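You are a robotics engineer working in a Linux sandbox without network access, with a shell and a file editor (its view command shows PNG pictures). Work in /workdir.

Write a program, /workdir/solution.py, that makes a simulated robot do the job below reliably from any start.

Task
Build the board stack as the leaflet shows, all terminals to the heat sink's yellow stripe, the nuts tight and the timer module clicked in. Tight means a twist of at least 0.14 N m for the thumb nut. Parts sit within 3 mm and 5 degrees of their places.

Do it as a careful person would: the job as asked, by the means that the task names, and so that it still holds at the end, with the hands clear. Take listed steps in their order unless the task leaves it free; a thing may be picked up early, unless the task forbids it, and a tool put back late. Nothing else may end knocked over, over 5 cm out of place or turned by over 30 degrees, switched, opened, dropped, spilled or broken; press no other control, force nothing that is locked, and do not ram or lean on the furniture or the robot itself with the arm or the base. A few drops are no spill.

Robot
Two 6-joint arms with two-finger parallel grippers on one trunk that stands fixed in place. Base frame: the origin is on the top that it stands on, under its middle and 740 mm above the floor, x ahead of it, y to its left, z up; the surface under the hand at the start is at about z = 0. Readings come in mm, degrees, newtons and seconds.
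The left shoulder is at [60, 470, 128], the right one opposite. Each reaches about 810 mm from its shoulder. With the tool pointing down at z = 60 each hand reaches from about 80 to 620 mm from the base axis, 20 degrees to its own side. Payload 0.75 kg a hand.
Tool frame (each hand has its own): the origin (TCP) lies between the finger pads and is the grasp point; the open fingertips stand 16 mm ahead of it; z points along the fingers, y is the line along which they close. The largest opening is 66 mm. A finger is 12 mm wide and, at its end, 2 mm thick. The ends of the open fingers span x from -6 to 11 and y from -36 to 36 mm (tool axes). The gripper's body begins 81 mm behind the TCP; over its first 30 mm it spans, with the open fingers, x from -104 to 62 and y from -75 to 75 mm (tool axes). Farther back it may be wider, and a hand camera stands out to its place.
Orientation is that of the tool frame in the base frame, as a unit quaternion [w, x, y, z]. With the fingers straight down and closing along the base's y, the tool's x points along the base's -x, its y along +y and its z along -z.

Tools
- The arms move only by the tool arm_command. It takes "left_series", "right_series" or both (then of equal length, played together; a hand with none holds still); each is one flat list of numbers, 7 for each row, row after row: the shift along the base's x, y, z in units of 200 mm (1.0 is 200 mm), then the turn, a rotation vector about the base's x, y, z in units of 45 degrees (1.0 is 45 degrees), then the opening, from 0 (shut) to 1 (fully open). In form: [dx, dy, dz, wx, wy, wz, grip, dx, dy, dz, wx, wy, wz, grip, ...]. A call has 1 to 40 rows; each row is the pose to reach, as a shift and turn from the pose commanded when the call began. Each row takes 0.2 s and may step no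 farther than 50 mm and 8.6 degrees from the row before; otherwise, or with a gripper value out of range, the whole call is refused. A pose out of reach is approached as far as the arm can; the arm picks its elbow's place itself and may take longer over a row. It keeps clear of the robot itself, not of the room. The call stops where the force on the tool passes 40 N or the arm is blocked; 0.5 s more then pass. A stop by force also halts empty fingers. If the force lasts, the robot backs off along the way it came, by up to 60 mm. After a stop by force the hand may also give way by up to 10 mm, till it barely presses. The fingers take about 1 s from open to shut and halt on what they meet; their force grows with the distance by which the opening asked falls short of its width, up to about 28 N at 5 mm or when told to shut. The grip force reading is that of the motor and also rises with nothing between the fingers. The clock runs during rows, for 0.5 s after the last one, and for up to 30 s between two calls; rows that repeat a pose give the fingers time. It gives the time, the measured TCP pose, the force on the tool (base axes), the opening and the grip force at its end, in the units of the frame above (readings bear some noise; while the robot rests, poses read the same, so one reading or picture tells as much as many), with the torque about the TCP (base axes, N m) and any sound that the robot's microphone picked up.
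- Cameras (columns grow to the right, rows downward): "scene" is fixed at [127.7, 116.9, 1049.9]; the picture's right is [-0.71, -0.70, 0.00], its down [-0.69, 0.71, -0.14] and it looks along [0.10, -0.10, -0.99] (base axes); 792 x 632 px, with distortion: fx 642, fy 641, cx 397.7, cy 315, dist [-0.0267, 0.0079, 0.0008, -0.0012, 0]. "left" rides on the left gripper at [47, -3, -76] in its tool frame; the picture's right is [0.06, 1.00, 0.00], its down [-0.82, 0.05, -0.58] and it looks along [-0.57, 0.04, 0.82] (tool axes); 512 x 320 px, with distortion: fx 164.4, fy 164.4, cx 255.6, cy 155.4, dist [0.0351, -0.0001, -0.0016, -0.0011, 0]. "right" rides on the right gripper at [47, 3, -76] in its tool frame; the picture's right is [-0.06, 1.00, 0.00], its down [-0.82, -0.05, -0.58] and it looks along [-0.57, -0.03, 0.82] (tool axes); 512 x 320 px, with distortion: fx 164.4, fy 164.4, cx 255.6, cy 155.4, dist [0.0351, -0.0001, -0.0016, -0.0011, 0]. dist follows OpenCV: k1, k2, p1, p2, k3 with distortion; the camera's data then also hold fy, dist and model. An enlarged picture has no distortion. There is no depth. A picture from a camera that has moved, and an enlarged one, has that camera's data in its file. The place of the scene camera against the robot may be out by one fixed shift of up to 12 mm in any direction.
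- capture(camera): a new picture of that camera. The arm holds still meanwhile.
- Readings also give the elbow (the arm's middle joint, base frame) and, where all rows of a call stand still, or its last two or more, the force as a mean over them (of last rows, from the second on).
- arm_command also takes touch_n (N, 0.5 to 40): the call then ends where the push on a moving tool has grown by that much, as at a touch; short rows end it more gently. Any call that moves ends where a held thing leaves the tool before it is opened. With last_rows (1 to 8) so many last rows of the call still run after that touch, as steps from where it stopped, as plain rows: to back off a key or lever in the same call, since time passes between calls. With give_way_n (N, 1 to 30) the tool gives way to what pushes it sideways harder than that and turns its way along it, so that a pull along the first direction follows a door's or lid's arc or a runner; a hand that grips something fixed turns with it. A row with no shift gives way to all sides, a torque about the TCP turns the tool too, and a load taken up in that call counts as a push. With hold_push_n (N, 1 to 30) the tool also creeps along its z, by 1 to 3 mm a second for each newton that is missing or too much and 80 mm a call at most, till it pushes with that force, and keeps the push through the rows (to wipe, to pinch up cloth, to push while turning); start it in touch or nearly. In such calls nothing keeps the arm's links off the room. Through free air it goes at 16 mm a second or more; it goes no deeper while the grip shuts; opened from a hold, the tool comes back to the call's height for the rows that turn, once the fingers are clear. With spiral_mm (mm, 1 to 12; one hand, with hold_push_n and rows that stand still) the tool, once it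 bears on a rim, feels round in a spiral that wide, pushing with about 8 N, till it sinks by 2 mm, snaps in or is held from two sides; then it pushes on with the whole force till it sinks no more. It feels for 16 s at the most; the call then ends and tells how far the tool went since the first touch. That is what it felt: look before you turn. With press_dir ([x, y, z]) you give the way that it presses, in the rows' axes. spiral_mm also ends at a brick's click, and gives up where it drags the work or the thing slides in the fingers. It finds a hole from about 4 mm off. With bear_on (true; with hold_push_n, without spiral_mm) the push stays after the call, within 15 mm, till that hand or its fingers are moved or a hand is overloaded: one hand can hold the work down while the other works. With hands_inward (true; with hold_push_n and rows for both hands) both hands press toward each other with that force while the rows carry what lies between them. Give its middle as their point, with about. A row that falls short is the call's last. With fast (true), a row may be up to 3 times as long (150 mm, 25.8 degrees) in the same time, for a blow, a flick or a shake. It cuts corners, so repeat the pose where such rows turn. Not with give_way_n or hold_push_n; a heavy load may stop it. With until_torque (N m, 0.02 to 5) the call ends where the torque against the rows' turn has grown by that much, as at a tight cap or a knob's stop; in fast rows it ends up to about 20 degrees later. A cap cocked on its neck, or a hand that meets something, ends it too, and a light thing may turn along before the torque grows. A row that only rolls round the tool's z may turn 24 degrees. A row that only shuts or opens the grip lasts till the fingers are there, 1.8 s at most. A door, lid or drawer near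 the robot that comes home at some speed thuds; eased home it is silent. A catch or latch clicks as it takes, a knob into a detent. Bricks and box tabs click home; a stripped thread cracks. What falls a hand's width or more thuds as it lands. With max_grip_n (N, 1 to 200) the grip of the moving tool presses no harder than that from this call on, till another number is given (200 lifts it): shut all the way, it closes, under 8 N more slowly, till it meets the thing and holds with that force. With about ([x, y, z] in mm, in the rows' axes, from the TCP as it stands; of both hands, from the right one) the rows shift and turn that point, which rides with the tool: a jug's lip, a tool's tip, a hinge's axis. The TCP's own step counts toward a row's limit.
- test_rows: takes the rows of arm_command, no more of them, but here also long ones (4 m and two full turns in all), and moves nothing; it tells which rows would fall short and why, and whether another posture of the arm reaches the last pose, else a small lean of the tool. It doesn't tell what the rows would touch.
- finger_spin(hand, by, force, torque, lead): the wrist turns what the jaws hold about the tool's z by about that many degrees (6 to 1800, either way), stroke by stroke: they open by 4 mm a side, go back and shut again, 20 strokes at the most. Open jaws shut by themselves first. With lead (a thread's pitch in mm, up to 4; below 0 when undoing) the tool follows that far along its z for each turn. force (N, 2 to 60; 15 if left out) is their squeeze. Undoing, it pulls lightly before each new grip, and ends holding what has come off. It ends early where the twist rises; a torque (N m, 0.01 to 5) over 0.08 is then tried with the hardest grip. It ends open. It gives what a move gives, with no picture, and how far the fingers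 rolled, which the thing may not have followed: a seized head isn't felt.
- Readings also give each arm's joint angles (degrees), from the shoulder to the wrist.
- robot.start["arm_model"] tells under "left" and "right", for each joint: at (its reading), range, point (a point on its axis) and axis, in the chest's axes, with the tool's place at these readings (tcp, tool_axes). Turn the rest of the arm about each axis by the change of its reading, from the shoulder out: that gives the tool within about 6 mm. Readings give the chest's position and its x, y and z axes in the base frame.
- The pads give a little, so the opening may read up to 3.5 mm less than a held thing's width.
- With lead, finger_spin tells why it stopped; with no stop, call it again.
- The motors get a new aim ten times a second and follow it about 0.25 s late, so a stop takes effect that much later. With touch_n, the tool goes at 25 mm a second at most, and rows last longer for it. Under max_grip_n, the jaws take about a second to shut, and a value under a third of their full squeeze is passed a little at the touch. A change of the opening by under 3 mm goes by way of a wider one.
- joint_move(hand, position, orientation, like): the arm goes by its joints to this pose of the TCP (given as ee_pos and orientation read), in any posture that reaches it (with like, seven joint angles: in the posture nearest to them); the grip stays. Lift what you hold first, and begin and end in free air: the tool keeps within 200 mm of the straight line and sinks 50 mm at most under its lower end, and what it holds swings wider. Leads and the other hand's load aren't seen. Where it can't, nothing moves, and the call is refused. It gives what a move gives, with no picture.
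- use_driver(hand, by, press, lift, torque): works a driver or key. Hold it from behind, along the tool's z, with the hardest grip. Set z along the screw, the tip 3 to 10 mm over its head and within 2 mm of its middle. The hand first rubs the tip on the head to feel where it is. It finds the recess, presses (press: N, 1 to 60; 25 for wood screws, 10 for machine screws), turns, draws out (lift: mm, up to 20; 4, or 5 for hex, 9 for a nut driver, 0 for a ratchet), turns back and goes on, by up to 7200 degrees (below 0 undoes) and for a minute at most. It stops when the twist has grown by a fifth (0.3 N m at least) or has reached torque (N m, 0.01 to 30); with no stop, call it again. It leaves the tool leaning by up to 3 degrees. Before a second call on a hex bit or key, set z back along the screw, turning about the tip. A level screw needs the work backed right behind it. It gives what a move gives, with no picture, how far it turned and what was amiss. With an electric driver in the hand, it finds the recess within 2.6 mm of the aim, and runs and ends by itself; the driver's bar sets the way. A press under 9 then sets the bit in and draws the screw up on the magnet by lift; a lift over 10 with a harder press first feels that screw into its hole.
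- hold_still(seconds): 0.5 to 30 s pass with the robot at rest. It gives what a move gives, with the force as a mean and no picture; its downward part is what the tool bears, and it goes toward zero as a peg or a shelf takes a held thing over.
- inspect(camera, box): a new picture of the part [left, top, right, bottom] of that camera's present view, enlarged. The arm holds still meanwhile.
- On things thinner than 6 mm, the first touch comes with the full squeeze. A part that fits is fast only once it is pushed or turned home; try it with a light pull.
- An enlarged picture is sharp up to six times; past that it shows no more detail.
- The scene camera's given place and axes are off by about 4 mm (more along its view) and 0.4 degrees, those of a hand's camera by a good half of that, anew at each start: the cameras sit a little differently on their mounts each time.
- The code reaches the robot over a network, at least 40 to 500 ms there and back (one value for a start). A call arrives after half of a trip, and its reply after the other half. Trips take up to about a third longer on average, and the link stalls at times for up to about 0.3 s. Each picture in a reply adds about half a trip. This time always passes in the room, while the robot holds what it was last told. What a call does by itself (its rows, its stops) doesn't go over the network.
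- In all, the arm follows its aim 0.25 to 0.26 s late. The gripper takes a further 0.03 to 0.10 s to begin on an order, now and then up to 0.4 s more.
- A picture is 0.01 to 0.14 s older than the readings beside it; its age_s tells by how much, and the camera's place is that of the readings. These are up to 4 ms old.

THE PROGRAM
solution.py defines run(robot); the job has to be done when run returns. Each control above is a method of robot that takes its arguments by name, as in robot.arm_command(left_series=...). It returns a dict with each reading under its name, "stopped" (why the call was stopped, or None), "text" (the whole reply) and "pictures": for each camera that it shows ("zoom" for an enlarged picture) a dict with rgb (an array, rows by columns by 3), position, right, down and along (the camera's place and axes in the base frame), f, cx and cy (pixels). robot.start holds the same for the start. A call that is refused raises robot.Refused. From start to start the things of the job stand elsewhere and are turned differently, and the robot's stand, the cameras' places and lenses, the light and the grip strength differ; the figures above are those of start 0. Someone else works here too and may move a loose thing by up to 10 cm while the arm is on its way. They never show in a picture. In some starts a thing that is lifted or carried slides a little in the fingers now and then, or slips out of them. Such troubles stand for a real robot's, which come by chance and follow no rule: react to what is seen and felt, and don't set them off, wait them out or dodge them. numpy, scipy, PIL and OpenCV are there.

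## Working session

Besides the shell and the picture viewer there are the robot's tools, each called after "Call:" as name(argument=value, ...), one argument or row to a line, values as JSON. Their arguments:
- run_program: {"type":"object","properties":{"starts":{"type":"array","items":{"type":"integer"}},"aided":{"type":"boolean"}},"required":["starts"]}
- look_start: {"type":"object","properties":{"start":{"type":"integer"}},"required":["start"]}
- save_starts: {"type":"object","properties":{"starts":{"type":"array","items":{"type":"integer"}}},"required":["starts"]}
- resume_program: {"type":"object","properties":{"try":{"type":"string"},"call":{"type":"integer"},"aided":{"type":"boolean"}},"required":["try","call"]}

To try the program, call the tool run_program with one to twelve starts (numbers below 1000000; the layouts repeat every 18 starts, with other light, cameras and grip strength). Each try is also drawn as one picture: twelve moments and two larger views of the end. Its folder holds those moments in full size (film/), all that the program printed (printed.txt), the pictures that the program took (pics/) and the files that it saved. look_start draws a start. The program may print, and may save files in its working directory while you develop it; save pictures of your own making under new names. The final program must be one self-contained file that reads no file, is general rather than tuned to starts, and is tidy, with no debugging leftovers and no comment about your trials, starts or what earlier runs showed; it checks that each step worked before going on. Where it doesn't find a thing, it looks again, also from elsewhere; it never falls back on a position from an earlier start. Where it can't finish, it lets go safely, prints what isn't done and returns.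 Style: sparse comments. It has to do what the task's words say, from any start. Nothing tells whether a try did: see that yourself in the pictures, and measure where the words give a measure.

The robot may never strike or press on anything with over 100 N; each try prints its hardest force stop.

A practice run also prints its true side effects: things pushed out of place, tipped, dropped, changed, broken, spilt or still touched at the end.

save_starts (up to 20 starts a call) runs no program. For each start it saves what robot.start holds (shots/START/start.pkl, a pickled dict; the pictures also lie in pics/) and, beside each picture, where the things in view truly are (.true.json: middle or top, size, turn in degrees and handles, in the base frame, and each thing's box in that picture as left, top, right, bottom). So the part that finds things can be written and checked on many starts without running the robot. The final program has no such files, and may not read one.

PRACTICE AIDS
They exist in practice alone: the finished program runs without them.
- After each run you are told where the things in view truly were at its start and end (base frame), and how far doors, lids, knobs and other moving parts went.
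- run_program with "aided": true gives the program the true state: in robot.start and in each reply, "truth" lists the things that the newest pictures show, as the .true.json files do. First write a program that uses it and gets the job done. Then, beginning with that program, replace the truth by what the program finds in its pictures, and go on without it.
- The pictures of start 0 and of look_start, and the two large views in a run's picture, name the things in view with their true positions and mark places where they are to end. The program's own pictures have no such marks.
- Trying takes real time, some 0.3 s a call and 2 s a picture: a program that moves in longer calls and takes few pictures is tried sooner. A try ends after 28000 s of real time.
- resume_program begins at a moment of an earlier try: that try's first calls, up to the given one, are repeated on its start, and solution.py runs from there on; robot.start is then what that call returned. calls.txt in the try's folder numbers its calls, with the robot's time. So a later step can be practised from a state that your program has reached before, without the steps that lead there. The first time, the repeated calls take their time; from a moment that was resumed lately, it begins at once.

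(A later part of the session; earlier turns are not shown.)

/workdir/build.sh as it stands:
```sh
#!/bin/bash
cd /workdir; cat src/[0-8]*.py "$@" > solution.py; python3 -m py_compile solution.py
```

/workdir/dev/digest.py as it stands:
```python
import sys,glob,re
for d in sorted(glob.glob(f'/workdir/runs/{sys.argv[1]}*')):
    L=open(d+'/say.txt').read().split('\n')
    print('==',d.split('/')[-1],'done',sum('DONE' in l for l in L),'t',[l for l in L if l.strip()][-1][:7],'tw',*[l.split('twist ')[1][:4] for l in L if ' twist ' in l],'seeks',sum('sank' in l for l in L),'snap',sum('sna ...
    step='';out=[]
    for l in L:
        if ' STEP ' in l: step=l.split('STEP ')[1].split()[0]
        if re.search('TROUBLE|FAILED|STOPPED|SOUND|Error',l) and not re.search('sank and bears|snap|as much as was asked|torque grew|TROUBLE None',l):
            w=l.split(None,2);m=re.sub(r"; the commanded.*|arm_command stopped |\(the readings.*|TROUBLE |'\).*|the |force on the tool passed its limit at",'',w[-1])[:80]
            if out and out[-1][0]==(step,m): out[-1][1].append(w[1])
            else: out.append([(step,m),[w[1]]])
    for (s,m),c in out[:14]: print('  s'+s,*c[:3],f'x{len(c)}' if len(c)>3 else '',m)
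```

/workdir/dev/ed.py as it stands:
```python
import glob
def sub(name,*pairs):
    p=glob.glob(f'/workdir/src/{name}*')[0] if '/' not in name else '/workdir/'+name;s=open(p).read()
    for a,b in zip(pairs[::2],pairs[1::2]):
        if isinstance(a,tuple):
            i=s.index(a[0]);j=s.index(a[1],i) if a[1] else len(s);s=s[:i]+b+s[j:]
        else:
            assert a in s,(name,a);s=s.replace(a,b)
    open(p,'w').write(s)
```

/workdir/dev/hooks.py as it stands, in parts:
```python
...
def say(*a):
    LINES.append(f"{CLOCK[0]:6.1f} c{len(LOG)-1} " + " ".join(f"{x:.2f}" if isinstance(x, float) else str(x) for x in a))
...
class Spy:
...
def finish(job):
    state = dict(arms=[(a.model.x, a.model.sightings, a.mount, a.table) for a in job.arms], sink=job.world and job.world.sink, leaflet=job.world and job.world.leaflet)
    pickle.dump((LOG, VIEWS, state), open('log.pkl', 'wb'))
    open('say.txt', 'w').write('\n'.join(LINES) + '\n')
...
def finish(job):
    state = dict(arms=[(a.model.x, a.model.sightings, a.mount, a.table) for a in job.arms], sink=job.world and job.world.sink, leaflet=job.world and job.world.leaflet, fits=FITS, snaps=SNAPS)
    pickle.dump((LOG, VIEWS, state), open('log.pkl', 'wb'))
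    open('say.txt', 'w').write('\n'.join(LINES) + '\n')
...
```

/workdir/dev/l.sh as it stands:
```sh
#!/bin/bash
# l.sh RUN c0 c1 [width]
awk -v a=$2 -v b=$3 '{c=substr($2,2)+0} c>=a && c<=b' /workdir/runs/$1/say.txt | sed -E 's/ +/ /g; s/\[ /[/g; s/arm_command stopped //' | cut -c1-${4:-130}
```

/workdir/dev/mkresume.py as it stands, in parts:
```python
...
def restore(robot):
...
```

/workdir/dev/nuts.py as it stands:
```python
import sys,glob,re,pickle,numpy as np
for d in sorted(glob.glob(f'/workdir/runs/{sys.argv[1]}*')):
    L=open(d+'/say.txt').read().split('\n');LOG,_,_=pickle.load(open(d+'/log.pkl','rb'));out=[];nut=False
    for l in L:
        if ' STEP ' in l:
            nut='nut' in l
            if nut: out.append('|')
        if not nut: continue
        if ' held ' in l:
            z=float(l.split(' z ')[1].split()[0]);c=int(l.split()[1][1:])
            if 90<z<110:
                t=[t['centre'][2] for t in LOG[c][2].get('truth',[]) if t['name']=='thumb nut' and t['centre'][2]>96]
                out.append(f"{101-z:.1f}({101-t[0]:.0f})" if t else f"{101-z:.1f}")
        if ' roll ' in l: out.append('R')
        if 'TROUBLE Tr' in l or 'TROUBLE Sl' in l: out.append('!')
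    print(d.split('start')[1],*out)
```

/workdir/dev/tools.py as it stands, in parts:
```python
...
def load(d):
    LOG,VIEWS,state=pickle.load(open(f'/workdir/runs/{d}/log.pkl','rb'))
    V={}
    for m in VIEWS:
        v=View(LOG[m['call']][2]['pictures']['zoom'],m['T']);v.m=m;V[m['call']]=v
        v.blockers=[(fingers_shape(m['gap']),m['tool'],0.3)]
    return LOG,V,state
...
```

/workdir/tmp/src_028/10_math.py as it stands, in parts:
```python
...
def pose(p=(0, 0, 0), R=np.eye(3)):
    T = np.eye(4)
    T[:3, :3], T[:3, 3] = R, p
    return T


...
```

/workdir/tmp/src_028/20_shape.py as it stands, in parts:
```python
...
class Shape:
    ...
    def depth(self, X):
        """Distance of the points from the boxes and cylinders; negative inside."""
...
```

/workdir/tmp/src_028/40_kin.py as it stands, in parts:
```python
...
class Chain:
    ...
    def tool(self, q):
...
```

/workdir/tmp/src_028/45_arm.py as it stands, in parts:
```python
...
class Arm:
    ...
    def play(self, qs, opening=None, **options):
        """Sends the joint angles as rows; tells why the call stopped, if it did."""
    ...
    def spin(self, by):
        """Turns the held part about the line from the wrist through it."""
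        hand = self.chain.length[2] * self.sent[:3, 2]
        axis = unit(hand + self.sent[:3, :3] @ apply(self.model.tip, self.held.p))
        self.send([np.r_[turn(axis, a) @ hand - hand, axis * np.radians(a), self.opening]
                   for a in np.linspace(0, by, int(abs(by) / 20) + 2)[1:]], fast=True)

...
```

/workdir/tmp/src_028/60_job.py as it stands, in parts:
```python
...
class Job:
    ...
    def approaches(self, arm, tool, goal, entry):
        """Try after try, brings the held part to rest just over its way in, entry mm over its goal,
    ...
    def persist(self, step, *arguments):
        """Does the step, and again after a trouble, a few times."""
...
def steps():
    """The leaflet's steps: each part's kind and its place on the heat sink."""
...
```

Call:
run_program(
  starts=[21,22,23,28,31,35,36,37,38,42,44,47],
  aided=true,
)

```text
start 21: the program ran to its end; ended at 1097 s after 552 calls; force stops 0; side effects: none; picture: runs/028_start21/film.png
truly, at the start (base frame, mm): stacking board middle [242.0, 296.0, 21.0], turned -161.0 degrees; stacking board middle [21.0, 256.0, 18.0], turned 169.0 degrees; stacking board middle [35.0, 126.0, 9.0], turned -9.0 degrees; spacer middle [106.0, 45.0, 12.0], turned -77.0 degrees; spacer middle [272.0, -306.0, 18.0], turned -128.0 degrees; spacer middle [-75.0, -162.0, 12.0], turned -9.0 degrees; spacer middle [330.0, -408.0, 12.0], turned 95.0 degrees; spacer middle [472.0, -217.0, 12.0], turned -177.0 degrees; spacer middle [319.0, -47.0, 12.0], turned -15.0 degrees; spacer middle [419.0, -284.0, 12.0], turned 180.0 degrees; spacer middle [371.0, -324.0, 12.0], turned -176.0 degrees; thumb nut middle [17.0, -201.0, 7.0], turned -57.0 degrees; thumb nut middle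 [345.0, -164.0, 7.0], turned -106.0 degrees; thumb nut middle [234.0, -153.0, 7.0], turned 92.0 degrees; thumb nut middle [131.0, -128.0, 7.0], turned -123.0 degrees; timer module middle [313.0, 16.0, 14.0], turned 121.0 degrees
truly, at the end (base frame, mm): stacking board middle [207.0, -10.0, 41.0], turned -90.0 degrees; stacking board middle [207.0, -11.0, 67.0], turned -90.0 degrees; stacking board middle [207.0, -11.0, 94.0], turned -90.0 degrees; spacer middle [229.0, -74.0, 46.0], turned -97.0 degrees; spacer middle [185.0, -74.0, 46.0], turned 154.0 degrees; spacer middle [229.0, -73.0, 73.0], turned -147.0 degrees; spacer middle [185.0, -73.0, 73.0], turned 2.0 degrees; spacer middle [185.0, 52.0, 73.0], turned -135.0 degrees; spacer middle [185.0, 52.0, 46.0], turned -125.0 degrees; thumb nut middle [185.0, -73.0, 94.0], turned 30.0 degrees; thumb nut middle [229.0, 53.0, 94.0], turned 15.0 degrees; thumb nut middle [185.0, 53.0, 94.0], turned -147.0 degrees; thumb nut middle [229.0, -73.0, 94.0], turned -127.0 degrees; timer module middle [219.0, -11.0, 102.0], turned -91.0 degrees; notebook middle [468.0, 470.0, 7.0], turned -96.0 degrees; peg plate middle [203.0, -287.0, 7.0], turned -100.0 degrees

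start 22: the program ran to its end; ended at 1077 s after 541 calls; force stops 0; side effects: none; picture: runs/028_start22/film.png
truly, at the start (base frame, mm): stacking board middle [276.0, 308.0, 17.0], turned -104.0 degrees; stacking board middle [4.0, 173.0, 20.0], turned 59.0 degrees; stacking board middle [130.0, 248.0, 23.0], turned -86.0 degrees; spacer middle [54.0, -125.0, 12.0], turned 175.0 degrees; spacer middle [195.0, -370.0, 12.0], turned -148.0 degrees; spacer middle [135.0, -195.0, 12.0], turned 28.0 degrees; spacer middle [291.0, -52.0, 12.0], turned 27.0 degrees; spacer middle [205.0, -422.0, 12.0], turned -4.0 degrees; spacer middle [74.0, -70.0, 12.0], turned 6.0 degrees; spacer middle [94.0, 5.0, 12.0], turned 41.0 degrees; spacer middle [134.0, 67.0, 12.0], turned 42.0 degrees; thumb nut middle [199.0, 163.0, 7.0], turned -164.0 degrees; thumb nut middle [93.0, -123.0, 7.0], turned 53.0 degrees; thumb nut middle [228.0, -249.0, 13.0], turned -133.0 degrees; thumb nut middle [432.0, -245.0, 7.0], turned 105.0 degrees; timer module middle [67.0, -334.0, 14.0], turned -111.0 degrees
truly, at the end (base frame, mm): stacking board middle [208.0, -11.0, 41.0], turned -90.0 degrees; stacking board middle [208.0, -10.0, 67.0], turned -90.0 degrees; stacking board middle [208.0, -10.0, 94.0], turned -90.0 degrees; spacer middle [187.0, 52.0, 73.0], turned -103.0 degrees; spacer middle [186.0, -73.0, 46.0], turned 28.0 degrees; spacer middle [186.0, -73.0, 73.0], turned 43.0 degrees; spacer middle [229.0, -73.0, 73.0], turned 40.0 degrees; spacer middle [230.0, -73.0, 46.0], turned -10.0 degrees; spacer middle [187.0, 52.0, 46.0], turned -20.0 degrees; thumb nut middle [231.0, 53.0, 94.0], turned -61.0 degrees; thumb nut middle [186.0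, -73.0, 94.0], turned 141.0 degrees; thumb nut middle [230.0, -73.0, 94.0], turned -15.0 degrees; thumb nut middle [187.0, 53.0, 94.0], turned 174.0 degrees; timer module middle [220.0, -10.0, 102.0], turned -90.0 degrees; notebook middle [468.0, 470.0, 7.0], turned -96.0 degrees; peg plate middle [240.0, -225.0, 7.0], turned -89.0 degrees

start 23: the program ran to its end; ended at 1365 s after 572 calls; force stops 1, the hardest at 40 N; side effects: none; picture: runs/028_start23/film.png
truly, at the start (base frame, mm): stacking board middle [382.0, 299.0, 19.0], turned 4.0 degrees; stacking board middle [82.0, 279.0, 18.0], turned 174.0 degrees; stacking board middle [252.0, 265.0, 23.0], turned -104.0 degrees; spacer middle [147.0, -358.0, 12.0], turned -112.0 degrees; spacer middle [269.0, -103.0, 6.0], turned 1.0 degrees; spacer middle [413.0, -72.0, 12.0], turned -35.0 degrees; spacer middle [113.0, -142.0, 12.0], turned -137.0 degrees; spacer middle [393.0, 11.0, 12.0], turned -5.0 degrees; spacer middle [402.0, 163.0, 12.0], turned 164.0 degrees; spacer middle [420.0, 109.0, 12.0], turned 104.0 degrees; spacer middle [272.0, -175.0, 18.0], turned -130.0 degrees; thumb nut middle [463.0, -224.0, 7.0], turned 121.0 degrees; thumb nut middle [198.0, -164.0, 7.0], turned 109.0 degrees; thumb nut middle [180.0, -241.0, 7.0], turned -38.0 degrees; thumb nut middle [187.0, -89.0, 7.0], turned -28.0 degrees; timer module middle [341.0, -340.0, 14.0], turned 118.0 degrees
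truly, at the end (base frame, mm): stacking board middle [309.0, 42.0, 41.0], turned -90.0 degrees; stacking board middle [309.0, 41.0, 67.0], turned -90.0 degrees; stacking board middle [309.0, 40.0, 94.0], turned -90.0 degrees; spacer middle [331.0, -22.0, 46.0], turned 132.0 degrees; spacer middle [287.0, 104.0, 73.0], turned 172.0 degrees; spacer middle [287.0, -22.0, 73.0], turned -20.0 degrees; spacer middle [330.0, -22.0, 73.0], turned -162.0 degrees; spacer middle [331.0, 104.0, 73.0], turned -5.0 degrees; spacer middle [331.0, 104.0, 46.0], turned 149.0 degrees; spacer middle [287.0, 104.0, 46.0], turned 103.0 degrees; spacer middle [287.0, -22.0, 46.0], turned -118.0 degrees; thumb nut middle [287.0, -22.0, 94.0], turned -8.0 degrees; thumb nut middle [331.0, -22.0, 94.0], turned -147.0 degrees; thumb nut middle [287.0, 104.0, 94.0], turned 103.0 degrees; thumb nut middle [331.0, 104.0, 94.0], turned -46.0 degrees; timer module middle [321.0, 40.0, 102.0], turned -90.0 degrees

start 28: the program ran to its end; ended at 1131 s after 565 calls; force stops 0; side effects: none; picture: runs/028_start28/film.png
truly, at the start (base frame, mm): stacking board middle [397.0, 383.0, 19.0], turned 29.0 degrees; stacking board middle [124.0, 262.0, 17.0], turned -149.0 degrees; stacking board middle [299.0, 289.0, 23.0], turned -73.0 degrees; spacer middle [263.0, -254.0, 12.0], turned -91.0 degrees; spacer middle [263.0, -53.0, 12.0], turned -69.0 degrees; spacer middle [476.0, -313.0, 12.0], turned 74.0 degrees; spacer middle [116.0, -116.0, 12.0], turned 128.0 degrees; spacer middle [379.0, 114.0, 12.0], turned -26.0 degrees; spacer middle [386.0, 170.0, 12.0], turned 59.0 degrees; spacer middle [268.0, -393.0, 12.0], turned 149.0 degrees; spacer middle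 [108.0, -291.0, 12.0], turned -67.0 degrees; thumb nut middle [182.0, -129.0, 7.0], turned 86.0 degrees; thumb nut middle [453.0, -48.0, 7.0], turned -118.0 degrees; thumb nut middle [163.0, -290.0, 7.0], turned -125.0 degrees; thumb nut middle [484.0, -429.0, 7.0], turned -37.0 degrees; timer module middle [157.0, -12.0, 14.0], turned 128.0 degrees
truly, at the end (base frame, mm): stacking board middle [358.0, -9.0, 41.0], turned -90.0 degrees; stacking board middle [359.0, -9.0, 67.0], turned -90.0 degrees; stacking board middle [358.0, -9.0, 94.0], turned -90.0 degrees; spacer middle [336.0, 53.0, 73.0], turned -31.0 degrees; spacer middle [337.0, -72.0, 46.0], turned -83.0 degrees; spacer middle [381.0, -72.0, 46.0], turned 103.0 degrees; spacer middle [336.0, 54.0, 46.0], turned -23.0 degrees; spacer middle [380.0, 54.0, 46.0], turned 15.0 degrees; spacer middle [337.0, -72.0, 73.0], turned -86.0 degrees; thumb nut middle [337.0, 54.0, 94.0], turned -123.0 degrees; thumb nut middle [337.0, -72.0, 94.0], turned -141.0 degrees; thumb nut middle [381.0, -72.0, 94.0], turned -24.0 degrees; thumb nut middle [381.0, 54.0, 94.0], turned 175.0 degrees; timer module middle [370.0, -10.0, 102.0], turned -91.0 degrees; board rest middle [299.0, 289.0, 7.0], turned -73.0 degrees; peg plate middle [360.0, -260.0, 7.0], turned -90.0 degrees

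start 31: the program ran to its end; ended at 1252 s after 601 calls; force stops 0; side effects: none; picture: runs/028_start31/film.png
truly, at the start (base frame, mm): stacking board middle [266.0, 337.0, 23.0], turned -4.0 degrees; stacking board middle [48.0, 310.0, 23.0], turned -70.0 degrees; stacking board middle [150.0, 285.0, 23.0], turned -83.0 degrees; spacer middle [227.0, -128.0, 6.0], turned 6.0 degrees; spacer middle [224.0, -300.0, 18.0], turned 75.0 degrees; spacer middle [382.0, -158.0, 12.0], turned 29.0 degrees; spacer middle [282.0, -204.0, 18.0], turned 88.0 degrees; spacer middle [285.0, 148.0, 12.0], turned 168.0 degrees; spacer middle [164.0, -114.0, 12.0], turned 71.0 degrees; spacer middle [371.0, -369.0, 12.0], turned -81.0 degrees; spacer middle [394.0, 19.0, 12.0], turned -134.0 degrees; thumb nut middle [139.0, -78.0, 7.0], turned -84.0 degrees; thumb nut middle [59.0, -138.0, 7.0], turned -94.0 degrees; thumb nut middle [353.0, -7.0, 7.0], turned -93.0 degrees; timer module middle [444.0, -367.0, 14.0], turned 11.0 degrees; notebook middle [518.0, 470.0, 7.0], turned -96.0 degrees
truly, at the end (base frame, mm): stacking board middle [257.0, -10.0, 41.0], turned -91.0 degrees; stacking board middle [257.0, -9.0, 67.0], turned -90.0 degrees; stacking board middle [257.0, -10.0, 94.0], turned -90.0 degrees; spacer middle [279.0, -74.0, 46.0], turned 173.0 degrees; spacer middle [236.0, 53.0, 46.0], turned 54.0 degrees; spacer middle [235.0, -73.0, 46.0], turned 100.0 degrees; spacer middle [279.0, -73.0, 73.0], turned 55.0 degrees; spacer middle [236.0, 53.0, 73.0], turned -23.0 degrees; spacer middle [235.0, -72.0, 73.0], turned -139.0 degrees; thumb nut middle [235.0, -73.0, 94.0], turned -40.0 degrees; thumb nut middle [280.0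, 53.0, 94.0], turned -83.0 degrees; thumb nut middle [279.0, -73.0, 94.0], turned 136.0 degrees; thumb nut middle [236.0, 53.0, 94.0], turned -137.0 degrees; timer module middle [269.0, -10.0, 102.0], turned -91.0 degrees; peg plate middle [260.0, -260.0, 7.0], turned -90.0 degrees; board rest middle [150.0, 285.0, 7.0], turned -83.0 degrees

start 35: the program ran to its end; ended at 1303 s after 586 calls; force stops 0; side effects: none; picture: runs/028_start35/film.png
truly, at the start (base frame, mm): stacking board middle [466.0, 304.0, 12.0], turned -157.0 degrees; stacking board middle [192.0, 342.0, 20.0], turned 99.0 degrees; stacking board middle [441.0, 118.0, 9.0], turned -4.0 degrees; spacer middle [257.0, -71.0, 12.0], turned 56.0 degrees; spacer middle [269.0, 75.0, 12.0], turned -7.0 degrees; spacer middle [438.0, -133.0, 12.0], turned -8.0 degrees; spacer middle [161.0, -331.0, 12.0], turned -128.0 degrees; spacer middle [273.0, -126.0, 12.0], turned -23.0 degrees; spacer middle [562.0, -327.0, 12.0], turned 40.0 degrees; spacer middle [210.0, -151.0, 12.0], turned 82.0 degrees; spacer middle [276.0, -312.0, 6.0], turned 90.0 degrees; thumb nut middle [65.0, -154.0, 7.0], turned 17.0 degrees; thumb nut middle [235.0, -21.0, 7.0], turned 34.0 degrees; thumb nut middle [342.0, -339.0, 13.0], turned -149.0 degrees; thumb nut middle [493.0, -88.0, 7.0], turned -123.0 degrees; timer module middle [146.0, -182.0, 14.0], turned 116.0 degrees
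truly, at the end (base frame, mm): stacking board middle [358.0, -9.0, 41.0], turned -90.0 degrees; stacking board middle [358.0, -9.0, 67.0], turned -89.0 degrees; stacking board middle [358.0, -9.0, 94.0], turned -90.0 degrees; spacer middle [336.0, 53.0, 46.0], turned 70.0 degrees; spacer middle [380.0, 53.0, 46.0], turned -23.0 degrees; spacer middle [380.0, -72.0, 73.0], turned 0.0 degrees; spacer middle [336.0, -72.0, 46.0], turned -26.0 degrees; spacer middle [336.0, -72.0, 73.0], turned 82.0 degrees; spacer middle [336.0, 53.0, 73.0], turned 127.0 degrees; thumb nut middle [380.0, -73.0, 94.0], turned 96.0 degrees; thumb nut middle [380.0, 53.0, 94.0], turned 173.0 degrees; thumb nut middle [336.0, 53.0, 94.0], turned 46.0 degrees; thumb nut middle [336.0, -73.0, 94.0], turned -143.0 degrees; timer module middle [369.0, -9.0, 102.0], turned -90.0 degrees; board rest middle [307.0, 277.0, 7.0], turned -86.0 degrees; peg plate middle [360.0, -260.0, 7.0], turned -90.0 degrees

start 36: the program ran to its end; ended at 1092 s after 574 calls; force stops 0; side effects: none; picture: runs/028_start36/film.png
truly, at the start (base frame, mm): stacking board middle [469.0, 210.0, 9.0], turned 67.0 degrees; stacking board middle [200.0, 294.0, 18.0], turned -139.0 degrees; stacking board middle [341.0, 395.0, 23.0], turned -82.0 degrees; spacer middle [476.0, 83.0, 12.0], turned 100.0 degrees; spacer middle [402.0, -106.0, 18.0], turned -164.0 degrees; spacer middle [448.0, -39.0, 12.0], turned 73.0 degrees; spacer middle [412.0, -40.0, 12.0], turned -56.0 degrees; spacer middle [235.0, 135.0, 12.0], turned -120.0 degrees; spacer middle [297.0, -331.0, 12.0], turned 4.0 degrees; spacer middle [480.0, -120.0, 12.0], turned -28.0 degrees; spacer middle [465.0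, 37.0, 12.0], turned -177.0 degrees; thumb nut middle [260.0, -68.0, 7.0], turned 131.0 degrees; thumb nut middle [223.0, -265.0, 7.0], turned 155.0 degrees; thumb nut middle [319.0, -278.0, 7.0], turned -76.0 degrees; thumb nut middle [256.0, 86.0, 7.0], turned 101.0 degrees; timer module middle [255.0, 181.0, 14.0], turned 4.0 degrees
truly, at the end (base frame, mm): stacking board middle [358.0, 90.0, 41.0], turned -90.0 degrees; stacking board middle [358.0, 89.0, 67.0], turned -90.0 degrees; stacking board middle [358.0, 89.0, 94.0], turned -90.0 degrees; spacer middle [336.0, 152.0, 46.0], turned 104.0 degrees; spacer middle [336.0, 27.0, 46.0], turned -145.0 degrees; spacer middle [336.0, 152.0, 73.0], turned -59.0 degrees; spacer middle [380.0, 152.0, 46.0], turned -105.0 degrees; spacer middle [379.0, 27.0, 46.0], turned -11.0 degrees; spacer middle [379.0, 27.0, 73.0], turned -10.0 degrees; thumb nut middle [337.0, 153.0, 94.0], turned 114.0 degrees; thumb nut middle [336.0, 27.0, 94.0], turned -39.0 degrees; thumb nut middle [380.0, 26.0, 94.0], turned 112.0 degrees; thumb nut middle [381.0, 152.0, 94.0], turned -122.0 degrees; timer module middle [370.0, 89.0, 102.0], turned -91.0 degrees; board rest middle [341.0, 395.0, 7.0], turned -82.0 degrees; peg plate middle [361.0, -160.0, 7.0], turned -90.0 degrees

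start 37: the program ran to its end; ended at 1083 s after 556 calls; force stops 0; side effects: none; picture: runs/028_start37/film.png
truly, at the start (base frame, mm): stacking board middle [345.0, 257.0, 21.0], turned -178.0 degrees; stacking board middle [76.0, 220.0, 17.0], turned -79.0 degrees; stacking board middle [205.0, 266.0, 23.0], turned -74.0 degrees; spacer middle [385.0, 94.0, 12.0], turned 170.0 degrees; spacer middle [374.0, -271.0, 12.0], turned -124.0 degrees; spacer middle [300.0, -172.0, 18.0], turned -144.0 degrees; spacer middle [84.0, -272.0, 12.0], turned 125.0 degrees; spacer middle [386.0, -20.0, 12.0], turned -61.0 degrees; spacer middle [348.0, -115.0, 12.0], turned 159.0 degrees; spacer middle [80.0, -20.0, 12.0], turned -71.0 degrees; spacer middle [420.0, -209.0, 12.0], turned -56.0 degrees; thumb nut middle [115.0, -223.0, 7.0], turned 24.0 degrees; thumb nut middle [340.0, -41.0, 7.0], turned -38.0 degrees; thumb nut middle [399.0, -152.0, 7.0], turned 44.0 degrees; thumb nut middle [384.0, -90.0, 7.0], turned 118.0 degrees; timer module middle [141.0, 34.0, 14.0], turned -162.0 degrees
truly, at the end (base frame, mm): stacking board middle [258.0, 41.0, 41.0], turned -90.0 degrees; stacking board middle [259.0, 40.0, 67.0], turned -90.0 degrees; stacking board middle [258.0, 40.0, 94.0], turned -90.0 degrees; spacer middle [237.0, 104.0, 46.0], turned 158.0 degrees; spacer middle [280.0, -22.0, 73.0], turned -93.0 degrees; spacer middle [236.0, 103.0, 73.0], turned -114.0 degrees; spacer middle [236.0, -22.0, 73.0], turned 110.0 degrees; spacer middle [280.0, 104.0, 73.0], turned -60.0 degrees; spacer middle [280.0, -23.0, 46.0], turned 173.0 degrees; spacer middle [236.0, -23.0, 46.0], turned -24.0 degrees; thumb nut middle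 [280.0, -23.0, 94.0], turned 127.0 degrees; thumb nut middle [280.0, 103.0, 94.0], turned -75.0 degrees; thumb nut middle [236.0, 103.0, 94.0], turned 166.0 degrees; thumb nut middle [236.0, -23.0, 94.0], turned -124.0 degrees; timer module middle [270.0, 41.0, 102.0], turned -90.0 degrees; board rest middle [229.0, 229.0, 7.0], turned -91.0 degrees

start 38: the program ran to its end; ended at 1464 s after 643 calls; force stops 0; side effects: none; picture: runs/028_start38/film.png
truly, at the start (base frame, mm): stacking board middle [140.0, 253.0, 18.0], turned 15.0 degrees; stacking board middle [172.0, 89.0, 9.0], turned -179.0 degrees; stacking board middle [325.0, 349.0, 18.0], turned -37.0 degrees; spacer middle [447.0, -83.0, 12.0], turned 163.0 degrees; spacer middle [216.0, -215.0, 12.0], turned -119.0 degrees; spacer middle [258.0, -234.0, 12.0], turned 130.0 degrees; spacer middle [422.0, -225.0, 18.0], turned 23.0 degrees; spacer middle [242.0, -165.0, 12.0], turned -156.0 degrees; spacer middle [456.0, -379.0, 6.0], turned -11.0 degrees; spacer middle [500.0, -244.0, 6.0], turned 86.0 degrees; spacer middle [446.0, -24.0, 12.0], turned -158.0 degrees; thumb nut middle [444.0, 15.0, 7.0], turned -139.0 degrees; thumb nut middle [344.0, 132.0, 7.0], turned 75.0 degrees; thumb nut middle [308.0, -420.0, 7.0], turned -3.0 degrees; thumb nut middle [270.0, -73.0, 7.0], turned 61.0 degrees; timer module middle [116.0, -220.0, 14.0], turned -11.0 degrees
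truly, at the end (base frame, mm): stacking board middle [358.0, -10.0, 41.0], turned -91.0 degrees; stacking board middle [358.0, -9.0, 67.0], turned -90.0 degrees; stacking board middle [358.0, -9.0, 94.0], turned -90.0 degrees; spacer middle [336.0, -72.0, 73.0], turned 171.0 degrees; spacer middle [337.0, 53.0, 46.0], turned -54.0 degrees; spacer middle [379.0, -72.0, 73.0], turned 9.0 degrees; spacer middle [336.0, -72.0, 46.0], turned -7.0 degrees; spacer middle [336.0, 54.0, 73.0], turned -153.0 degrees; thumb nut middle [336.0, -72.0, 94.0], turned 71.0 degrees; thumb nut middle [337.0, 54.0, 94.0], turned 95.0 degrees; thumb nut middle [381.0, 54.0, 94.0], turned -152.0 degrees; thumb nut middle [380.0, -72.0, 94.0], turned -168.0 degrees; timer module middle [370.0, -9.0, 102.0], turned -91.0 degrees; peg plate middle [411.0, -267.0, 7.0], turned -96.0 degrees; board rest middle [288.0, 258.0, 7.0], turned -82.0 degrees; notebook middle [618.0, 470.0, 7.0], turned -96.0 degrees

start 42: the program ran to its end; ended at 1132 s after 594 calls; force stops 0; side effects: none; picture: runs/028_start42/film.png
truly, at the start (base frame, mm): stacking board middle [404.0, 259.0, 19.0], turned -122.0 degrees; stacking board middle [239.0, 334.0, 18.0], turned 64.0 degrees; stacking board middle [314.0, 487.0, 18.0], turned 135.0 degrees; spacer middle [272.0, -15.0, 12.0], turned -68.0 degrees; spacer middle [418.0, -253.0, 18.0], turned 178.0 degrees; spacer middle [456.0, 18.0, 12.0], turned -1.0 degrees; spacer middle [309.0, -173.0, 18.0], turned 156.0 degrees; spacer middle [533.0, -134.0, 12.0], turned 151.0 degrees; spacer middle [207.0, -153.0, 12.0], turned 141.0 degrees; spacer middle [211.0, 91.0, 12.0], turned 62.0 degrees; spacer middle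 [180.0, -111.0, 12.0], turned 111.0 degrees; thumb nut middle [211.0, -274.0, 7.0], turned -37.0 degrees; thumb nut middle [255.0, -233.0, 7.0], turned 64.0 degrees; thumb nut middle [459.0, 55.0, 7.0], turned -155.0 degrees; thumb nut middle [463.0, -299.0, 7.0], turned -178.0 degrees; timer module middle [399.0, -292.0, 14.0], turned -105.0 degrees
truly, at the end (base frame, mm): stacking board middle [359.0, 90.0, 41.0], turned -90.0 degrees; stacking board middle [358.0, 91.0, 67.0], turned -90.0 degrees; stacking board middle [358.0, 90.0, 94.0], turned -90.0 degrees; spacer middle [336.0, 153.0, 46.0], turned -55.0 degrees; spacer middle [380.0, 28.0, 46.0], turned -158.0 degrees; spacer middle [336.0, 153.0, 73.0], turned -2.0 degrees; spacer middle [336.0, 28.0, 46.0], turned 82.0 degrees; spacer middle [336.0, 28.0, 73.0], turned 177.0 degrees; spacer middle [380.0, 28.0, 73.0], turned 80.0 degrees; thumb nut middle [336.0, 28.0, 94.0], turned 132.0 degrees; thumb nut middle [380.0, 27.0, 94.0], turned -126.0 degrees; thumb nut middle [381.0, 153.0, 94.0], turned 161.0 degrees; thumb nut middle [337.0, 154.0, 94.0], turned 29.0 degrees; timer module middle [370.0, 90.0, 102.0], turned -90.0 degrees; board rest middle [346.0, 385.0, 7.0], turned -110.0 degrees; peg plate middle [361.0, -160.0, 7.0], turned -90.0 degrees

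start 44: the program ran to its end; ended at 1127 s after 577 calls; force stops 0; side effects: none; picture: runs/028_start44/film.png
truly, at the start (base frame, mm): stacking board middle [430.0, 252.0, 16.0], turned 30.0 degrees; stacking board middle [155.0, 310.0, 21.0], turned 109.0 degrees; stacking board middle [263.0, 260.0, 23.0], turned -92.0 degrees; spacer middle [452.0, -55.0, 12.0], turned -155.0 degrees; spacer middle [229.0, 50.0, 12.0], turned -25.0 degrees; spacer middle [249.0, -385.0, 18.0], turned -38.0 degrees; spacer middle [92.0, -107.0, 12.0], turned -175.0 degrees; spacer middle [320.0, -403.0, 18.0], turned -135.0 degrees; spacer middle [197.0, -18.0, 12.0], turned 111.0 degrees; spacer middle [213.0, -213.0, 12.0], turned -65.0 degrees; spacer middle [428.0, -23.0, 12.0], turned -158.0 degrees; thumb nut middle [184.0, -76.0, 7.0], turned 106.0 degrees; thumb nut middle [432.0, -99.0, 7.0], turned 95.0 degrees; thumb nut middle [281.0, -183.0, 7.0], turned -16.0 degrees; thumb nut middle [163.0, -372.0, 7.0], turned -6.0 degrees; timer module middle [205.0, -440.0, 14.0], turned 127.0 degrees
truly, at the end (base frame, mm): stacking board middle [308.0, -58.0, 41.0], turned -90.0 degrees; stacking board middle [308.0, -58.0, 67.0], turned -90.0 degrees; stacking board middle [310.0, -60.0, 94.0], turned -90.0 degrees; spacer middle [331.0, -122.0, 73.0], turned -157.0 degrees; spacer middle [330.0, 4.0, 46.0], turned -39.0 degrees; spacer middle [331.0, 3.0, 73.0], turned -7.0 degrees; spacer middle [287.0, 3.0, 73.0], turned 172.0 degrees; spacer middle [331.0, -123.0, 46.0], turned -97.0 degrees; spacer middle [286.0, 3.0, 46.0], turned 112.0 degrees; spacer middle [286.0, -122.0, 46.0], turned -72.0 degrees; spacer middle [287.0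, -123.0, 73.0], turned -156.0 degrees; thumb nut middle [287.0, 4.0, 94.0], turned -132.0 degrees; thumb nut middle [287.0, -122.0, 94.0], turned -148.0 degrees; thumb nut middle [331.0, 4.0, 94.0], turned 103.0 degrees; thumb nut middle [331.0, -122.0, 94.0], turned 121.0 degrees; timer module middle [321.0, -60.0, 102.0], turned -91.0 degrees

start 47: the program ran to its end; ended at 1324 s after 633 calls; force stops 0; side effects: none; picture: runs/028_start47/film.png
truly, at the start (base frame, mm): stacking board middle [472.0, 370.0, 9.0], turned 165.0 degrees; stacking board middle [183.0, 230.0, 18.0], turned -22.0 degrees; stacking board middle [410.0, 183.0, 9.0], turned 17.0 degrees; spacer middle [460.0, 11.0, 12.0], turned -92.0 degrees; spacer middle [520.0, -298.0, 12.0], turned 71.0 degrees; spacer middle [486.0, -304.0, 12.0], turned -170.0 degrees; spacer middle [188.0, -218.0, 12.0], turned 152.0 degrees; spacer middle [467.0, -87.0, 12.0], turned -160.0 degrees; spacer middle [495.0, -118.0, 12.0], turned -160.0 degrees; spacer middle [163.0, -339.0, 12.0], turned -32.0 degrees; spacer middle [463.0, -232.0, 12.0], turned 133.0 degrees; thumb nut middle [261.0, -225.0, 7.0], turned 14.0 degrees; thumb nut middle [477.0, -24.0, 7.0], turned -164.0 degrees; thumb nut middle [192.0, -284.0, 7.0], turned -34.0 degrees; thumb nut middle [183.0, -149.0, 7.0], turned -90.0 degrees; timer module middle [427.0, -45.0, 14.0], turned -125.0 degrees
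truly, at the end (base frame, mm): stacking board middle [359.0, -10.0, 41.0], turned -90.0 degrees; stacking board middle [358.0, -9.0, 67.0], turned -90.0 degrees; stacking board middle [358.0, -10.0, 94.0], turned -90.0 degrees; spacer middle [337.0, -73.0, 73.0], turned -91.0 degrees; spacer middle [380.0, 53.0, 73.0], turned 77.0 degrees; spacer middle [337.0, 53.0, 46.0], turned -126.0 degrees; spacer middle [337.0, 54.0, 73.0], turned -146.0 degrees; spacer middle [380.0, -72.0, 73.0], turned -144.0 degrees; spacer middle [380.0, -72.0, 46.0], turned -32.0 degrees; spacer middle [337.0, -73.0, 46.0], turned 151.0 degrees; thumb nut middle [337.0, 53.0, 94.0], turned 98.0 degrees; thumb nut middle [337.0, -73.0, 94.0], turned -65.0 degrees; thumb nut middle [381.0, -73.0, 94.0], turned 82.0 degrees; thumb nut middle [381.0, 53.0, 94.0], turned 75.0 degrees; timer module middle [370.0, -9.0, 102.0], turned -90.0 degrees; board rest middle [353.0, 277.0, 7.0], turned -89.0 degrees
```

```bash
cd /workdir; python3 dev/digest.py 028
```

```text
== 028_start21 done 16 t 1097.3  tw 0.21 0.21 0.21 0.23 seeks 2 snap 1
  s c6  STOPPED in row 5 (left hand): arm was blocked
  s c6  Trouble('arm was stopped on its way
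  s2 c93  Mistake('spacer was not where it was expected
== 028_start22 done 16 t 1077.0  tw 0.31 0.29 0.28 0.30 seeks 2 snap 1
== 028_start23 done 16 t 1364.6  tw 0.29 0.24 0.20 0.27 seeks 4 snap 1
  s14 c501  STOPPED in row 2 (right hand):  40 N 
== 028_start28 done 16 t 1130.5  tw 0.24 0.23 0.20 0.24 seeks 2 snap 1
== 028_start31 done 16 t 1251.7  tw 0.18 0.20 0.20 0.18 seeks 1 snap 1
  s2 c81  Mistake('spacer was not where it was expected
  s6 c178  Mistake('spacer was not where it was expected
== 028_start35 done 16 t 1303.0  tw 0.24 0.24 0.20 0.28 seeks 3 snap 1
== 028_start36 done 16 t 1092.4  tw 0.22 0.20 0.21 0.24 seeks 6 snap 1
== 028_start37 done 16 t 1082.8  tw 0.28 0.28 0.29 0.30 seeks 2 snap 1
== 028_start38 done 16 t 1463.7  tw 0.15 0.18 0.17 0.14 seeks 6 snap 1
  s1 c55  Mistake('spacer was not where it was expected
  s11 c323  STOPPED in row 12 (left hand): held thing left tool
  s11 c323  Slip('thumb nut has fallen
== 028_start42 done 16 t 1131.6  tw 0.23 0.27 0.24 0.21 seeks 6 snap 1
== 028_start44 done 16 t 1126.5  tw 0.24 0.20 0.24 0.28 seeks 4 snap 1
  s0 c39  Mistake('tan board was not where it was expected
  s14 c515  STOPPED in row 40 (right hand): held thing left tool
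== 028_start47 done 16 t 1323.8  tw 0.19 0.25 0.23 0.25 seeks 8 snap 1
  s1 c60  Mistake('spacer was not where it was expected
```

```bash
cd /workdir; dev/l.sh 028_start21 0 12 170; echo; dev/l.sh 028_start23 494 506 170; echo; grep " twist " runs/028_start38/say.txt runs/028_start31/say.txt | cut -c1-170; echo;  dev/l.sh 028_start44 510 520 170
```

```text
 0.0 c1 fingers left True [-0.64 4.53 0.81]
 3.0 c2 move right [305. -418. 210.] [1.66 0.82 -0.9 -0.32 -0.26 0.05]
 4.8 c3 BEND [-56.43 54.79 8.45 0.07 118.1 -56.17]
 5.7 c4 BEND [-56.39 54.92 8.23 -0.04 118.25 -56.18]
 6.5 c5 BEND [-56.39 54.81 8.49 -0.04 118.1 -56.18]
 8.7 c6 STOPPED in row 5 (left hand): the arm was blocked; the commanded pose is now the measured one
 8.7 c6 TROUBLE Trouble('the arm was stopped on its way') 
 12.4 c8 BEND [-67.2 24.46 57.08 -5.49 100.97 -67.44]
 13.6 c9 move left [201. 65. 226.] [0.16 -0.8 0.9 -0.05 -0.03 -0.12]
 14.7 c11 sink 0.98 370 off [14.45 2.76 -3.67 1.44 -1.1 -2.8 ] res [-0.05 0.05 -0.03 -0.01 -0.01 0.01]
 19.3 c12 move left [120. 13. 166.] [0.21 -1.4 -1.16 -0.17 -0.15 -0.13]

1136.4 c494 glide [-0.4 -0.3 -5.1 -0.4 0.6 -0.1] F [1.4, 1.4, -2.8] gap 18.30
1141.8 c495 move right [284. -29. 158.] [-0.01 0.24 0.34 0.31 -0.15 -0.07]
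1141.8 c496 held [2.9 -0.02 15.26] tilt 0.54 z 142.73 0.99/87 0.99/86 0.99/86 1.00/88 0.99/88
1141.8 c497 pinpoint [-1.61 -0.77 0. 0. 0. 0. ]
1146.4 c498 settle [-0.3 -0.6 0.9 0.1 -0.2 0.1] elbow 54
1148.4 c499 glide [-0.3 1.2 3.2 0.4 -0.1 0.1] F [1.6, 2.9, 14.7] gap 18.30
1148.4 c500 held [2.86 -0. 15.2 ] tilt 0.30 z 101.28 1.00/88 1.00/89 0.99/88 1.00/88 0.99/88
1150.7 c501 STOPPED in row 2 (right hand): the force on the tool passed its limit at 40 N (the readings are from after the stop); the commanded pose is now the measured o
1150.7 c501 glide [-2.2 0.1 -40.8 -0.3 0.2 -0. ] F [-1.3, -3.2, -1.8] gap 18.30
1150.7 c502 held [2.28 0.01 15.18] tilt 1.37 z 102.12 0.99/88 1.00/89 0.99/89 0.99/89 0.99/89
1150.7 c503 pinpoint [0. 0. 0. 0. 0. 0.]
1160.6 c506 settle [0.3 0.1 1.7 0.2 0. 0. ] elbow 56

runs/028_start38/say.txt: 867.6 c413   twist 0.15 [-0.11, 0.06, 0.04, 0.08, 0.16, 0.17, 0.2, 0.17, 0.16, 0.1, 0.12] 22.70 18.90
runs/028_start38/say.txt:1058.8 c487   twist 0.18 [-0.11, 0.1, 0.15, 0.17, 0.22, 0.21, 0.2, 0.13, 0.13, 0.06, 0.1] 22.90 18.90
runs/028_start38/say.txt:1221.7 c546   twist 0.17 [-0.01, 0.14, 0.2, 0.2, 0.14, 0.19, 0.18, 0.12, 0.1, 0.08, 0.09] 23.60 18.60
runs/028_start38/say.txt:1417.5 c618   twist 0.14 [-0.02, 0.0, 0.02, -0.11, 0.04, 0.09, 0.18, 0.17, 0.16, 0.14, 0.08, 0.09, 0.05, 0.12] 22.80 18.60
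runs/028_start31/say.txt: 636.2 c341   twist 0.18 [-0.05, 0.12, 0.19, 0.19, 0.21, 0.19, 0.2, 0.17, 0.13, 0.05, 0.13] 24.90 18.80
runs/028_start31/say.txt: 797.2 c405   twist 0.20 [-0.02, 0.21, 0.23, 0.24, 0.16, 0.19, 0.14, 0.13, 0.04, 0.12, 0.14] 25.50 18.70
runs/028_start31/say.txt: 958.1 c467   twist 0.20 [-0.11, 0.06, 0.12, 0.14, 0.09, 0.13, 0.15, 0.18, 0.23, 0.22, 0.2] 24.60 18.40
runs/028_start31/say.txt:1206.8 c576   twist 0.18 [-0.02, 0.02, 0.11, 0.21, 0.2, 0.18, 0.15, 0.14, 0.07, 0.07, 0.14, 0.21, 0.22] 24.90 18.50

 996.1 c510 sweep 40 [5.1 0.4 12.9] 44 Tz 0.05 gap 19.20 TRUTH thumb nut [285.0, -124.0, 96.0] yaw -148.0 tilt 0
1006.6 c511 sweep 40 [5.8 0.4 13. ] 44 Tz 0.04 gap 19.10 TRUTH thumb nut [285.0, -124.0, 95.0] yaw -58.0 tilt 0
1007.6 c512 grip 30.00 -> 30.20 0.10
1010.1 c513 settle [-0.3 0.2 -1.1 0.1 0. -0. ] elbow 83
1020.5 c514 sweep 40 [4.5 0.6 12.2] 44 Tz 0.00 gap 19.00 TRUTH thumb nut [285.0, -123.0, 94.0] yaw 30.0 tilt 0
1031.3 c515 STOPPED in row 40 (right hand): the held thing left the tool; the commanded pose is now the measured one
1031.3 c515 sweep 40 [6.7 0.4 13.6] 10 Tz -0.05 gap 18.90 TRUTH thumb nut [286.0, -123.0, 94.0] yaw -148.0 tilt 0
1032.3 c516 grip 30.00 -> 30.30 0.10
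1034.7 c517 settle [-1. 0.8 -0.2 0. 0.2 0.5] elbow 82
1037.4 c518 sweep 7 [6.3 -0. 12.5] -44 Tz -0.14 gap 18.30 TRUTH thumb nut [287.0, -122.0, 94.0] yaw -147.0 tilt 0
1038.4 c519 STOPPED in row 2 (right hand): the torque grew by the amount asked; the commanded pose is now the measured one
1038.4 c519 sweep 6 [8.2 -0.9 12.5] -41 Tz -0.15 gap 17.70 TRUTH thumb nut [287.0, -124.0, 94.0] yaw -147.0 tilt 0
1039.4 c520 grip 30.00 -> 27.90 0.10
```

```bash
cd /workdir; dev/l.sh 028_start23 506 514 170; python3 dev/nuts.py 028; python3 - <<'E'
import pickle
LOG,V,st=pickle.load(open('/workdir/runs/028_start21/log.pkl','rb'))
for i in range(0,10):
    n,k,r=LOG[i]
    print(i,n,k.get('like'),r.get('left_joint angles'),r.get('left_ee_pos'),k.get('position'))
print(LOG[0][2]['arm_model']['left']['range'])
print(LOG[3][2]['text'][:600])
E
```

```text
1160.6 c506 settle [0.3 0.1 1.7 0.2 0. 0. ] elbow 56
1162.7 c507 glide [0.4 -0.5 3.7 0.3 -0.3 0. ] F [0.4, -1.6, 2.6] gap 18.40
1162.7 c508 held [2.19 0.01 15.37] tilt 0.81 z 101.19 1.00/89 1.00/89 1.00/89 0.96/88 1.00/91
1165.4 c509 glide [0.7 0.5 2.7 0.5 -0.1 0.3] F [-4.4, -7.1, -3.1] gap 18.40
1165.4 c510 held [1.63 0.04 15.2 ] tilt 2.04 z 145.75 0.99/91 1.00/91 1.00/90 0.99/92 0.99/91
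1165.4 c511 pinpoint [-0.36 0.69 -0. 0. 0. 0. ]
1172.9 c513 settle [0.1 -0.3 2.2 0.1 -0.1 0. ] elbow 56
1175.0 c514 glide [0.4 1.7 3.6 0.4 -0.2 0. ] F [0.8, 1.1, 7.4] gap 18.40
21 | 0.9(1) R 2.0(2) | 1.0(1) R 1.6(2) | 1.5(1) R 2.5(2) | 1.3(1) R 2.0(2)
22 | 1.0(1) R 1.9(2) | 0.9(1) R 1.8(2) | 0.9(1) R 1.6(2) | 0.6(1) R 1.3(2)
23 | 0.1(0) 1.0(1) R 1.6(2) | 1.2(1) R 2.0(2) | 1.1(1) R 1.8(2) | -0.3(0) -1.1(-1) -0.2(0) -0.2(0) R 1.3(1)
28 | 0.6(1) R 2.0(2) | 1.1(1) R 2.0(2) | 1.0(1) R 2.1(2) | 1.2(1) R 2.2(2)
31 | 1.2(1) R 2.1(2) | 1.5(1) R 2.6(2) | 1.2(1) R 2.2(2) | 1.2(1) R 2.0(2)
35 | 0.8(1) R 1.8(2) | -0.2(0) 0.7(1) R 1.9(2) | 1.1(1) R 2.0(2) | 1.2(1) R 1.9(2)
36 | 1.0(1) R 1.9(2) | 1.3(1) R 2.0(2) | 0.7(1) R 2.0(2) | 0.5(1) R 1.8(2)
37 | 0.9(1) R 1.8(2) | 1.2(1) R 2.0(2) | 0.8(1) R 1.8(2) | 0.8(1) R 1.8(2)
0 start None [56.4, 50.5, 0.0, 11.1, 0.0, 119.5, 56.3] [353.1, 28.9, 216.4] None
1 inspect None None None None
2 arm_command None [56.4, 50.3, 0.0, 11.3, 0.0, 119.3, 56.3] [353.0, 28.8, 216.7] None
3 joint_move [56.4, 18.5, 0.0, 61.1, 0.0, 101.5, 56.3] [56.4, 51.9, 0.0, 2.8, 0.0, 126.6, 56.2] [344.0, 42.6, 239.5] [302.6013130014699, 105.11887717082344, 256.2806006481253]
4 joint_move [56.4, 19.9, 0.0, 52.8, 0.0, 108.6, 56.2] [56.4, 52.0, 0.0, 2.8, 0.0, 126.6, 56.2] [344.0, 42.6, 239.3] [286.70498571945024, 128.98247712866228, 265.57928162279893]
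5 joint_move [56.4, 20.0, 0.0, 52.8, 0.0, 108.6, 56.2] [56.4, 52.0, 0.0, 2.8, 0.0, 126.6, 56.2] [344.0, 42.6, 239.1] [286.82370347631644, 128.61433771592965, 265.7402498532048]
6 arm_command None [67.3, 52.3, 0.0, 2.3, 6.0, 127.0, 68.6] [242.3, -9.2, 239.1] None
7 hold_still None [67.3, 52.3, 0.0, 2.3, 6.0, 127.0, 68.6] [242.6, -9.1, 238.9] None
8 joint_move [67.3, 20.299999999999997, 0.0, 52.3, 6.0, 109.0, 68.6] [67.2, 13.3, 0.0, 68.3, 5.6, 101.0, 67.4] [203.4, 80.6, 251.6] [201.24101284316623, 84.76218238852367, 266.1412427322981]
9 arm_command None [68.1, 6.7, 0.0, 82.6, 5.9, 80.7, 65.6] [201.0, 64.3, 226.9] None
[[-175.0, 175.0], [-104.0, 70.0], [0.0, 0.0], [2.0, 178.0], [-175.0, 175.0], [-105.0, 126.0], [-175.0, 175.0]]
t: 4.8
left_ee_pos: [344.0, 42.6, 239.5]
left_orientation: [-0.006, 0.002, 1.0, 0.01]
left_ft_force: [7.8, -12.7, 10.5]
left_ft_torque: [-0.08, -0.1, 0.04]
left_finger_gap: 66.0
left_gripper_force: 0.1
left_joint angles: [56.4, 51.9, 0.0, 2.8, 0.0, 126.6, 56.2]
left_elbow: [211.6, 244.7, 267.5]
right_ee_pos: [305.4, -417.8, 208.9]
right_orientation: [0.001, -0.105, 0.995, -0.003]
right_ft_force: [4.6, 2.0, 0.7]
right_ft_torque: [0.05, -0.02, -0.01]
right_finger_gap: 66.2
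right_gripper_force: 0.0
right_joint angles: [12.3, -20.4, 0.0, 114.5, -0.3, 85.8, 0.2]
right_elbow: [11.8, -479.2, 430.2]
cTraceback (most recent call last):
  File "/workdir/dev/nuts.py", line 10, in <module>
    z=float(l.split(' z ')[1].split()[0]);c=int(l.split()[1][1:])
            ~~~~~~~~~~~~~~^^^
IndexError: list index out of range
```

```bash
cd /workdir; cat > tmp/e.py <<'E'
import sys; sys.path.insert(0,'dev')
from ed import sub
sub('60',("            if depth() > 0.2 or attempt > 1","    def tighten"),'''            before = depth()
            arm.spin(310)
            if depth() > np.clip(before + 0.5, 0.2, 0.75):
                return
            arm.spin(-320)

''',"for attempt, end in enumerate(self.approaches(arm, arm.model.tool(q), goal, entry)):","for end in self.approaches(arm, arm.model.tool(q), goal, entry):")
sub('45',"""        self.sent, self.unsure = goal, 0.6
""","""        self.sent, self.unsure = goal, 0.6
        if self.straight:
            self.play([self.q], fast=True)
""","""    def note(self, reply):""","""    @property
    def straight(self):
        return self.q[2] < np.radians(14)

    def note(self, reply):""")
sub('60',"if arm.q[2] < np.radians(14):","if arm.straight:")
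E
python3 tmp/e.py; dev/l.sh 028_start38 320 345 150 | grep -v "settle\|glide\|grip"; cat > dev/exp6.py <<'E'
def run(robot):
    import traceback
    job = restore(Spy(robot))
    try:
        for kind, at in list(steps())[11:15]:
            job.persist(job.tighten, job.world.sink @ pose(at))
    except Exception as e:
        say(traceback.format_exc()[-1200:]); print(repr(e))
    finally:
        finish(job)
E
python3 dev/mkresume.py 028_start28 15
```

```text
 627.3 c323 STOPPED in row 12 (left hand): the held thing left the tool; the commanded pose is now the measured one
 627.3 c323 TROUBLE Slip('the thumb nut has fallen') 
 633.3 c326 move left [304. 418. 210.] [1.07 1.1 8.03 -0.71 -1.02 -0.17]
 633.3 c327 SCENE
 633.3 c327 saw tim[116. -239.] thu[427. 92.] thu[306. -437.]
 633.3 c327 newcomers thumb nut [431. 102.] [329. 24.]
 641.6 c329 move left [284. -12. 122.] [0.14 1.17 3.56 0.46 0.34 -0.2 ]
 641.6 c330 saw
 641.6 c330 fit_part thumb nut 0.69 47 [325.5 -16.9 33. ] yaw -166.3 tilt 119.9 TRUTH stacking board [358.0, -11.0, 41.0] yaw -90.0 tilt 0
 647.5 c331 move left [284. -9. 183.] [-1.92 -0.24 -1.24 0.79 0.69 -0.06]
 647.5 c332 saw thu[265. -101.]
 649.6 c333 move left [284. -12. 172.] [0.96 -0.33 2.76 0.66 0.34 0.13]
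 649.6 c334 saw
 649.6 c334 fit_part thumb nut 0.75 30 [326.3 -13.3 33.3] yaw 89.6 tilt 24.9 TRUTH stacking board [358.0, -11.0, 41.0] yaw -90.0 tilt 0
 655.3 c335 move left [285. -10. 183.] [-0.99 0.51 3.77 0.28 0.22 -0.1 ]
 655.3 c336 saw thu[265. -101.]
 658.1 c337 move left [392. 91. 98.] [0.27 -0.01 7.65 0.13 0.12 0.01]
 658.1 c338 saw thu[429. 92.]
 658.1 c338 fit_part thumb nut 1.00 83 [429.1 91.2 13. ] yaw 99.4 tilt 89.9 TRUTH thumb nut [434.0, 119.0, 10.0] yaw -172.0 tilt 90
 658.1 c338 examined [429.1 91.2 13. ] yaw 99.4 tilt 89.9 TRUTH thumb nut [434.0, 119.0, 10.0] yaw -172.0 tilt 90
 666.2 c339 move left [374. 28. 144.] [0.1 1.44 2.62 0.78 -0.11 -0.12]
 672.5 c341 move left [374. 28. 174.] [0.71 0.67 4.05 0.44 0.43 0.12]
 677.9 c343 move left [374. 28. 174.] [1.02 -0.42 0.17 0.08 -0.32 0.12]
 677.9 c344 plan thumb nut [306. -437. 9.] right 11.86 stopover leans 0 0 [149. 11. 22.]
 681.7 c345 move left [304. 418. 210.] [1.26 0.4 8.82 -0.58 -0.79 0.05]
resume at call 542
```

```bash
cd /workdir; ./build.sh dev/hooks.py tmp/snap.py dev/exp6.py; sed -n 540,546p runs/028_start28/calls.txt | cut -c1-120
```

```text
540 1082.0 s arm_command
541 1083.3 s arm_command
542 1083.5 s inspect
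543 1086.2 s arm_command
544 1086.4 s capture
545 1090.7 s arm_command
546 1092.0 s arm_command
```

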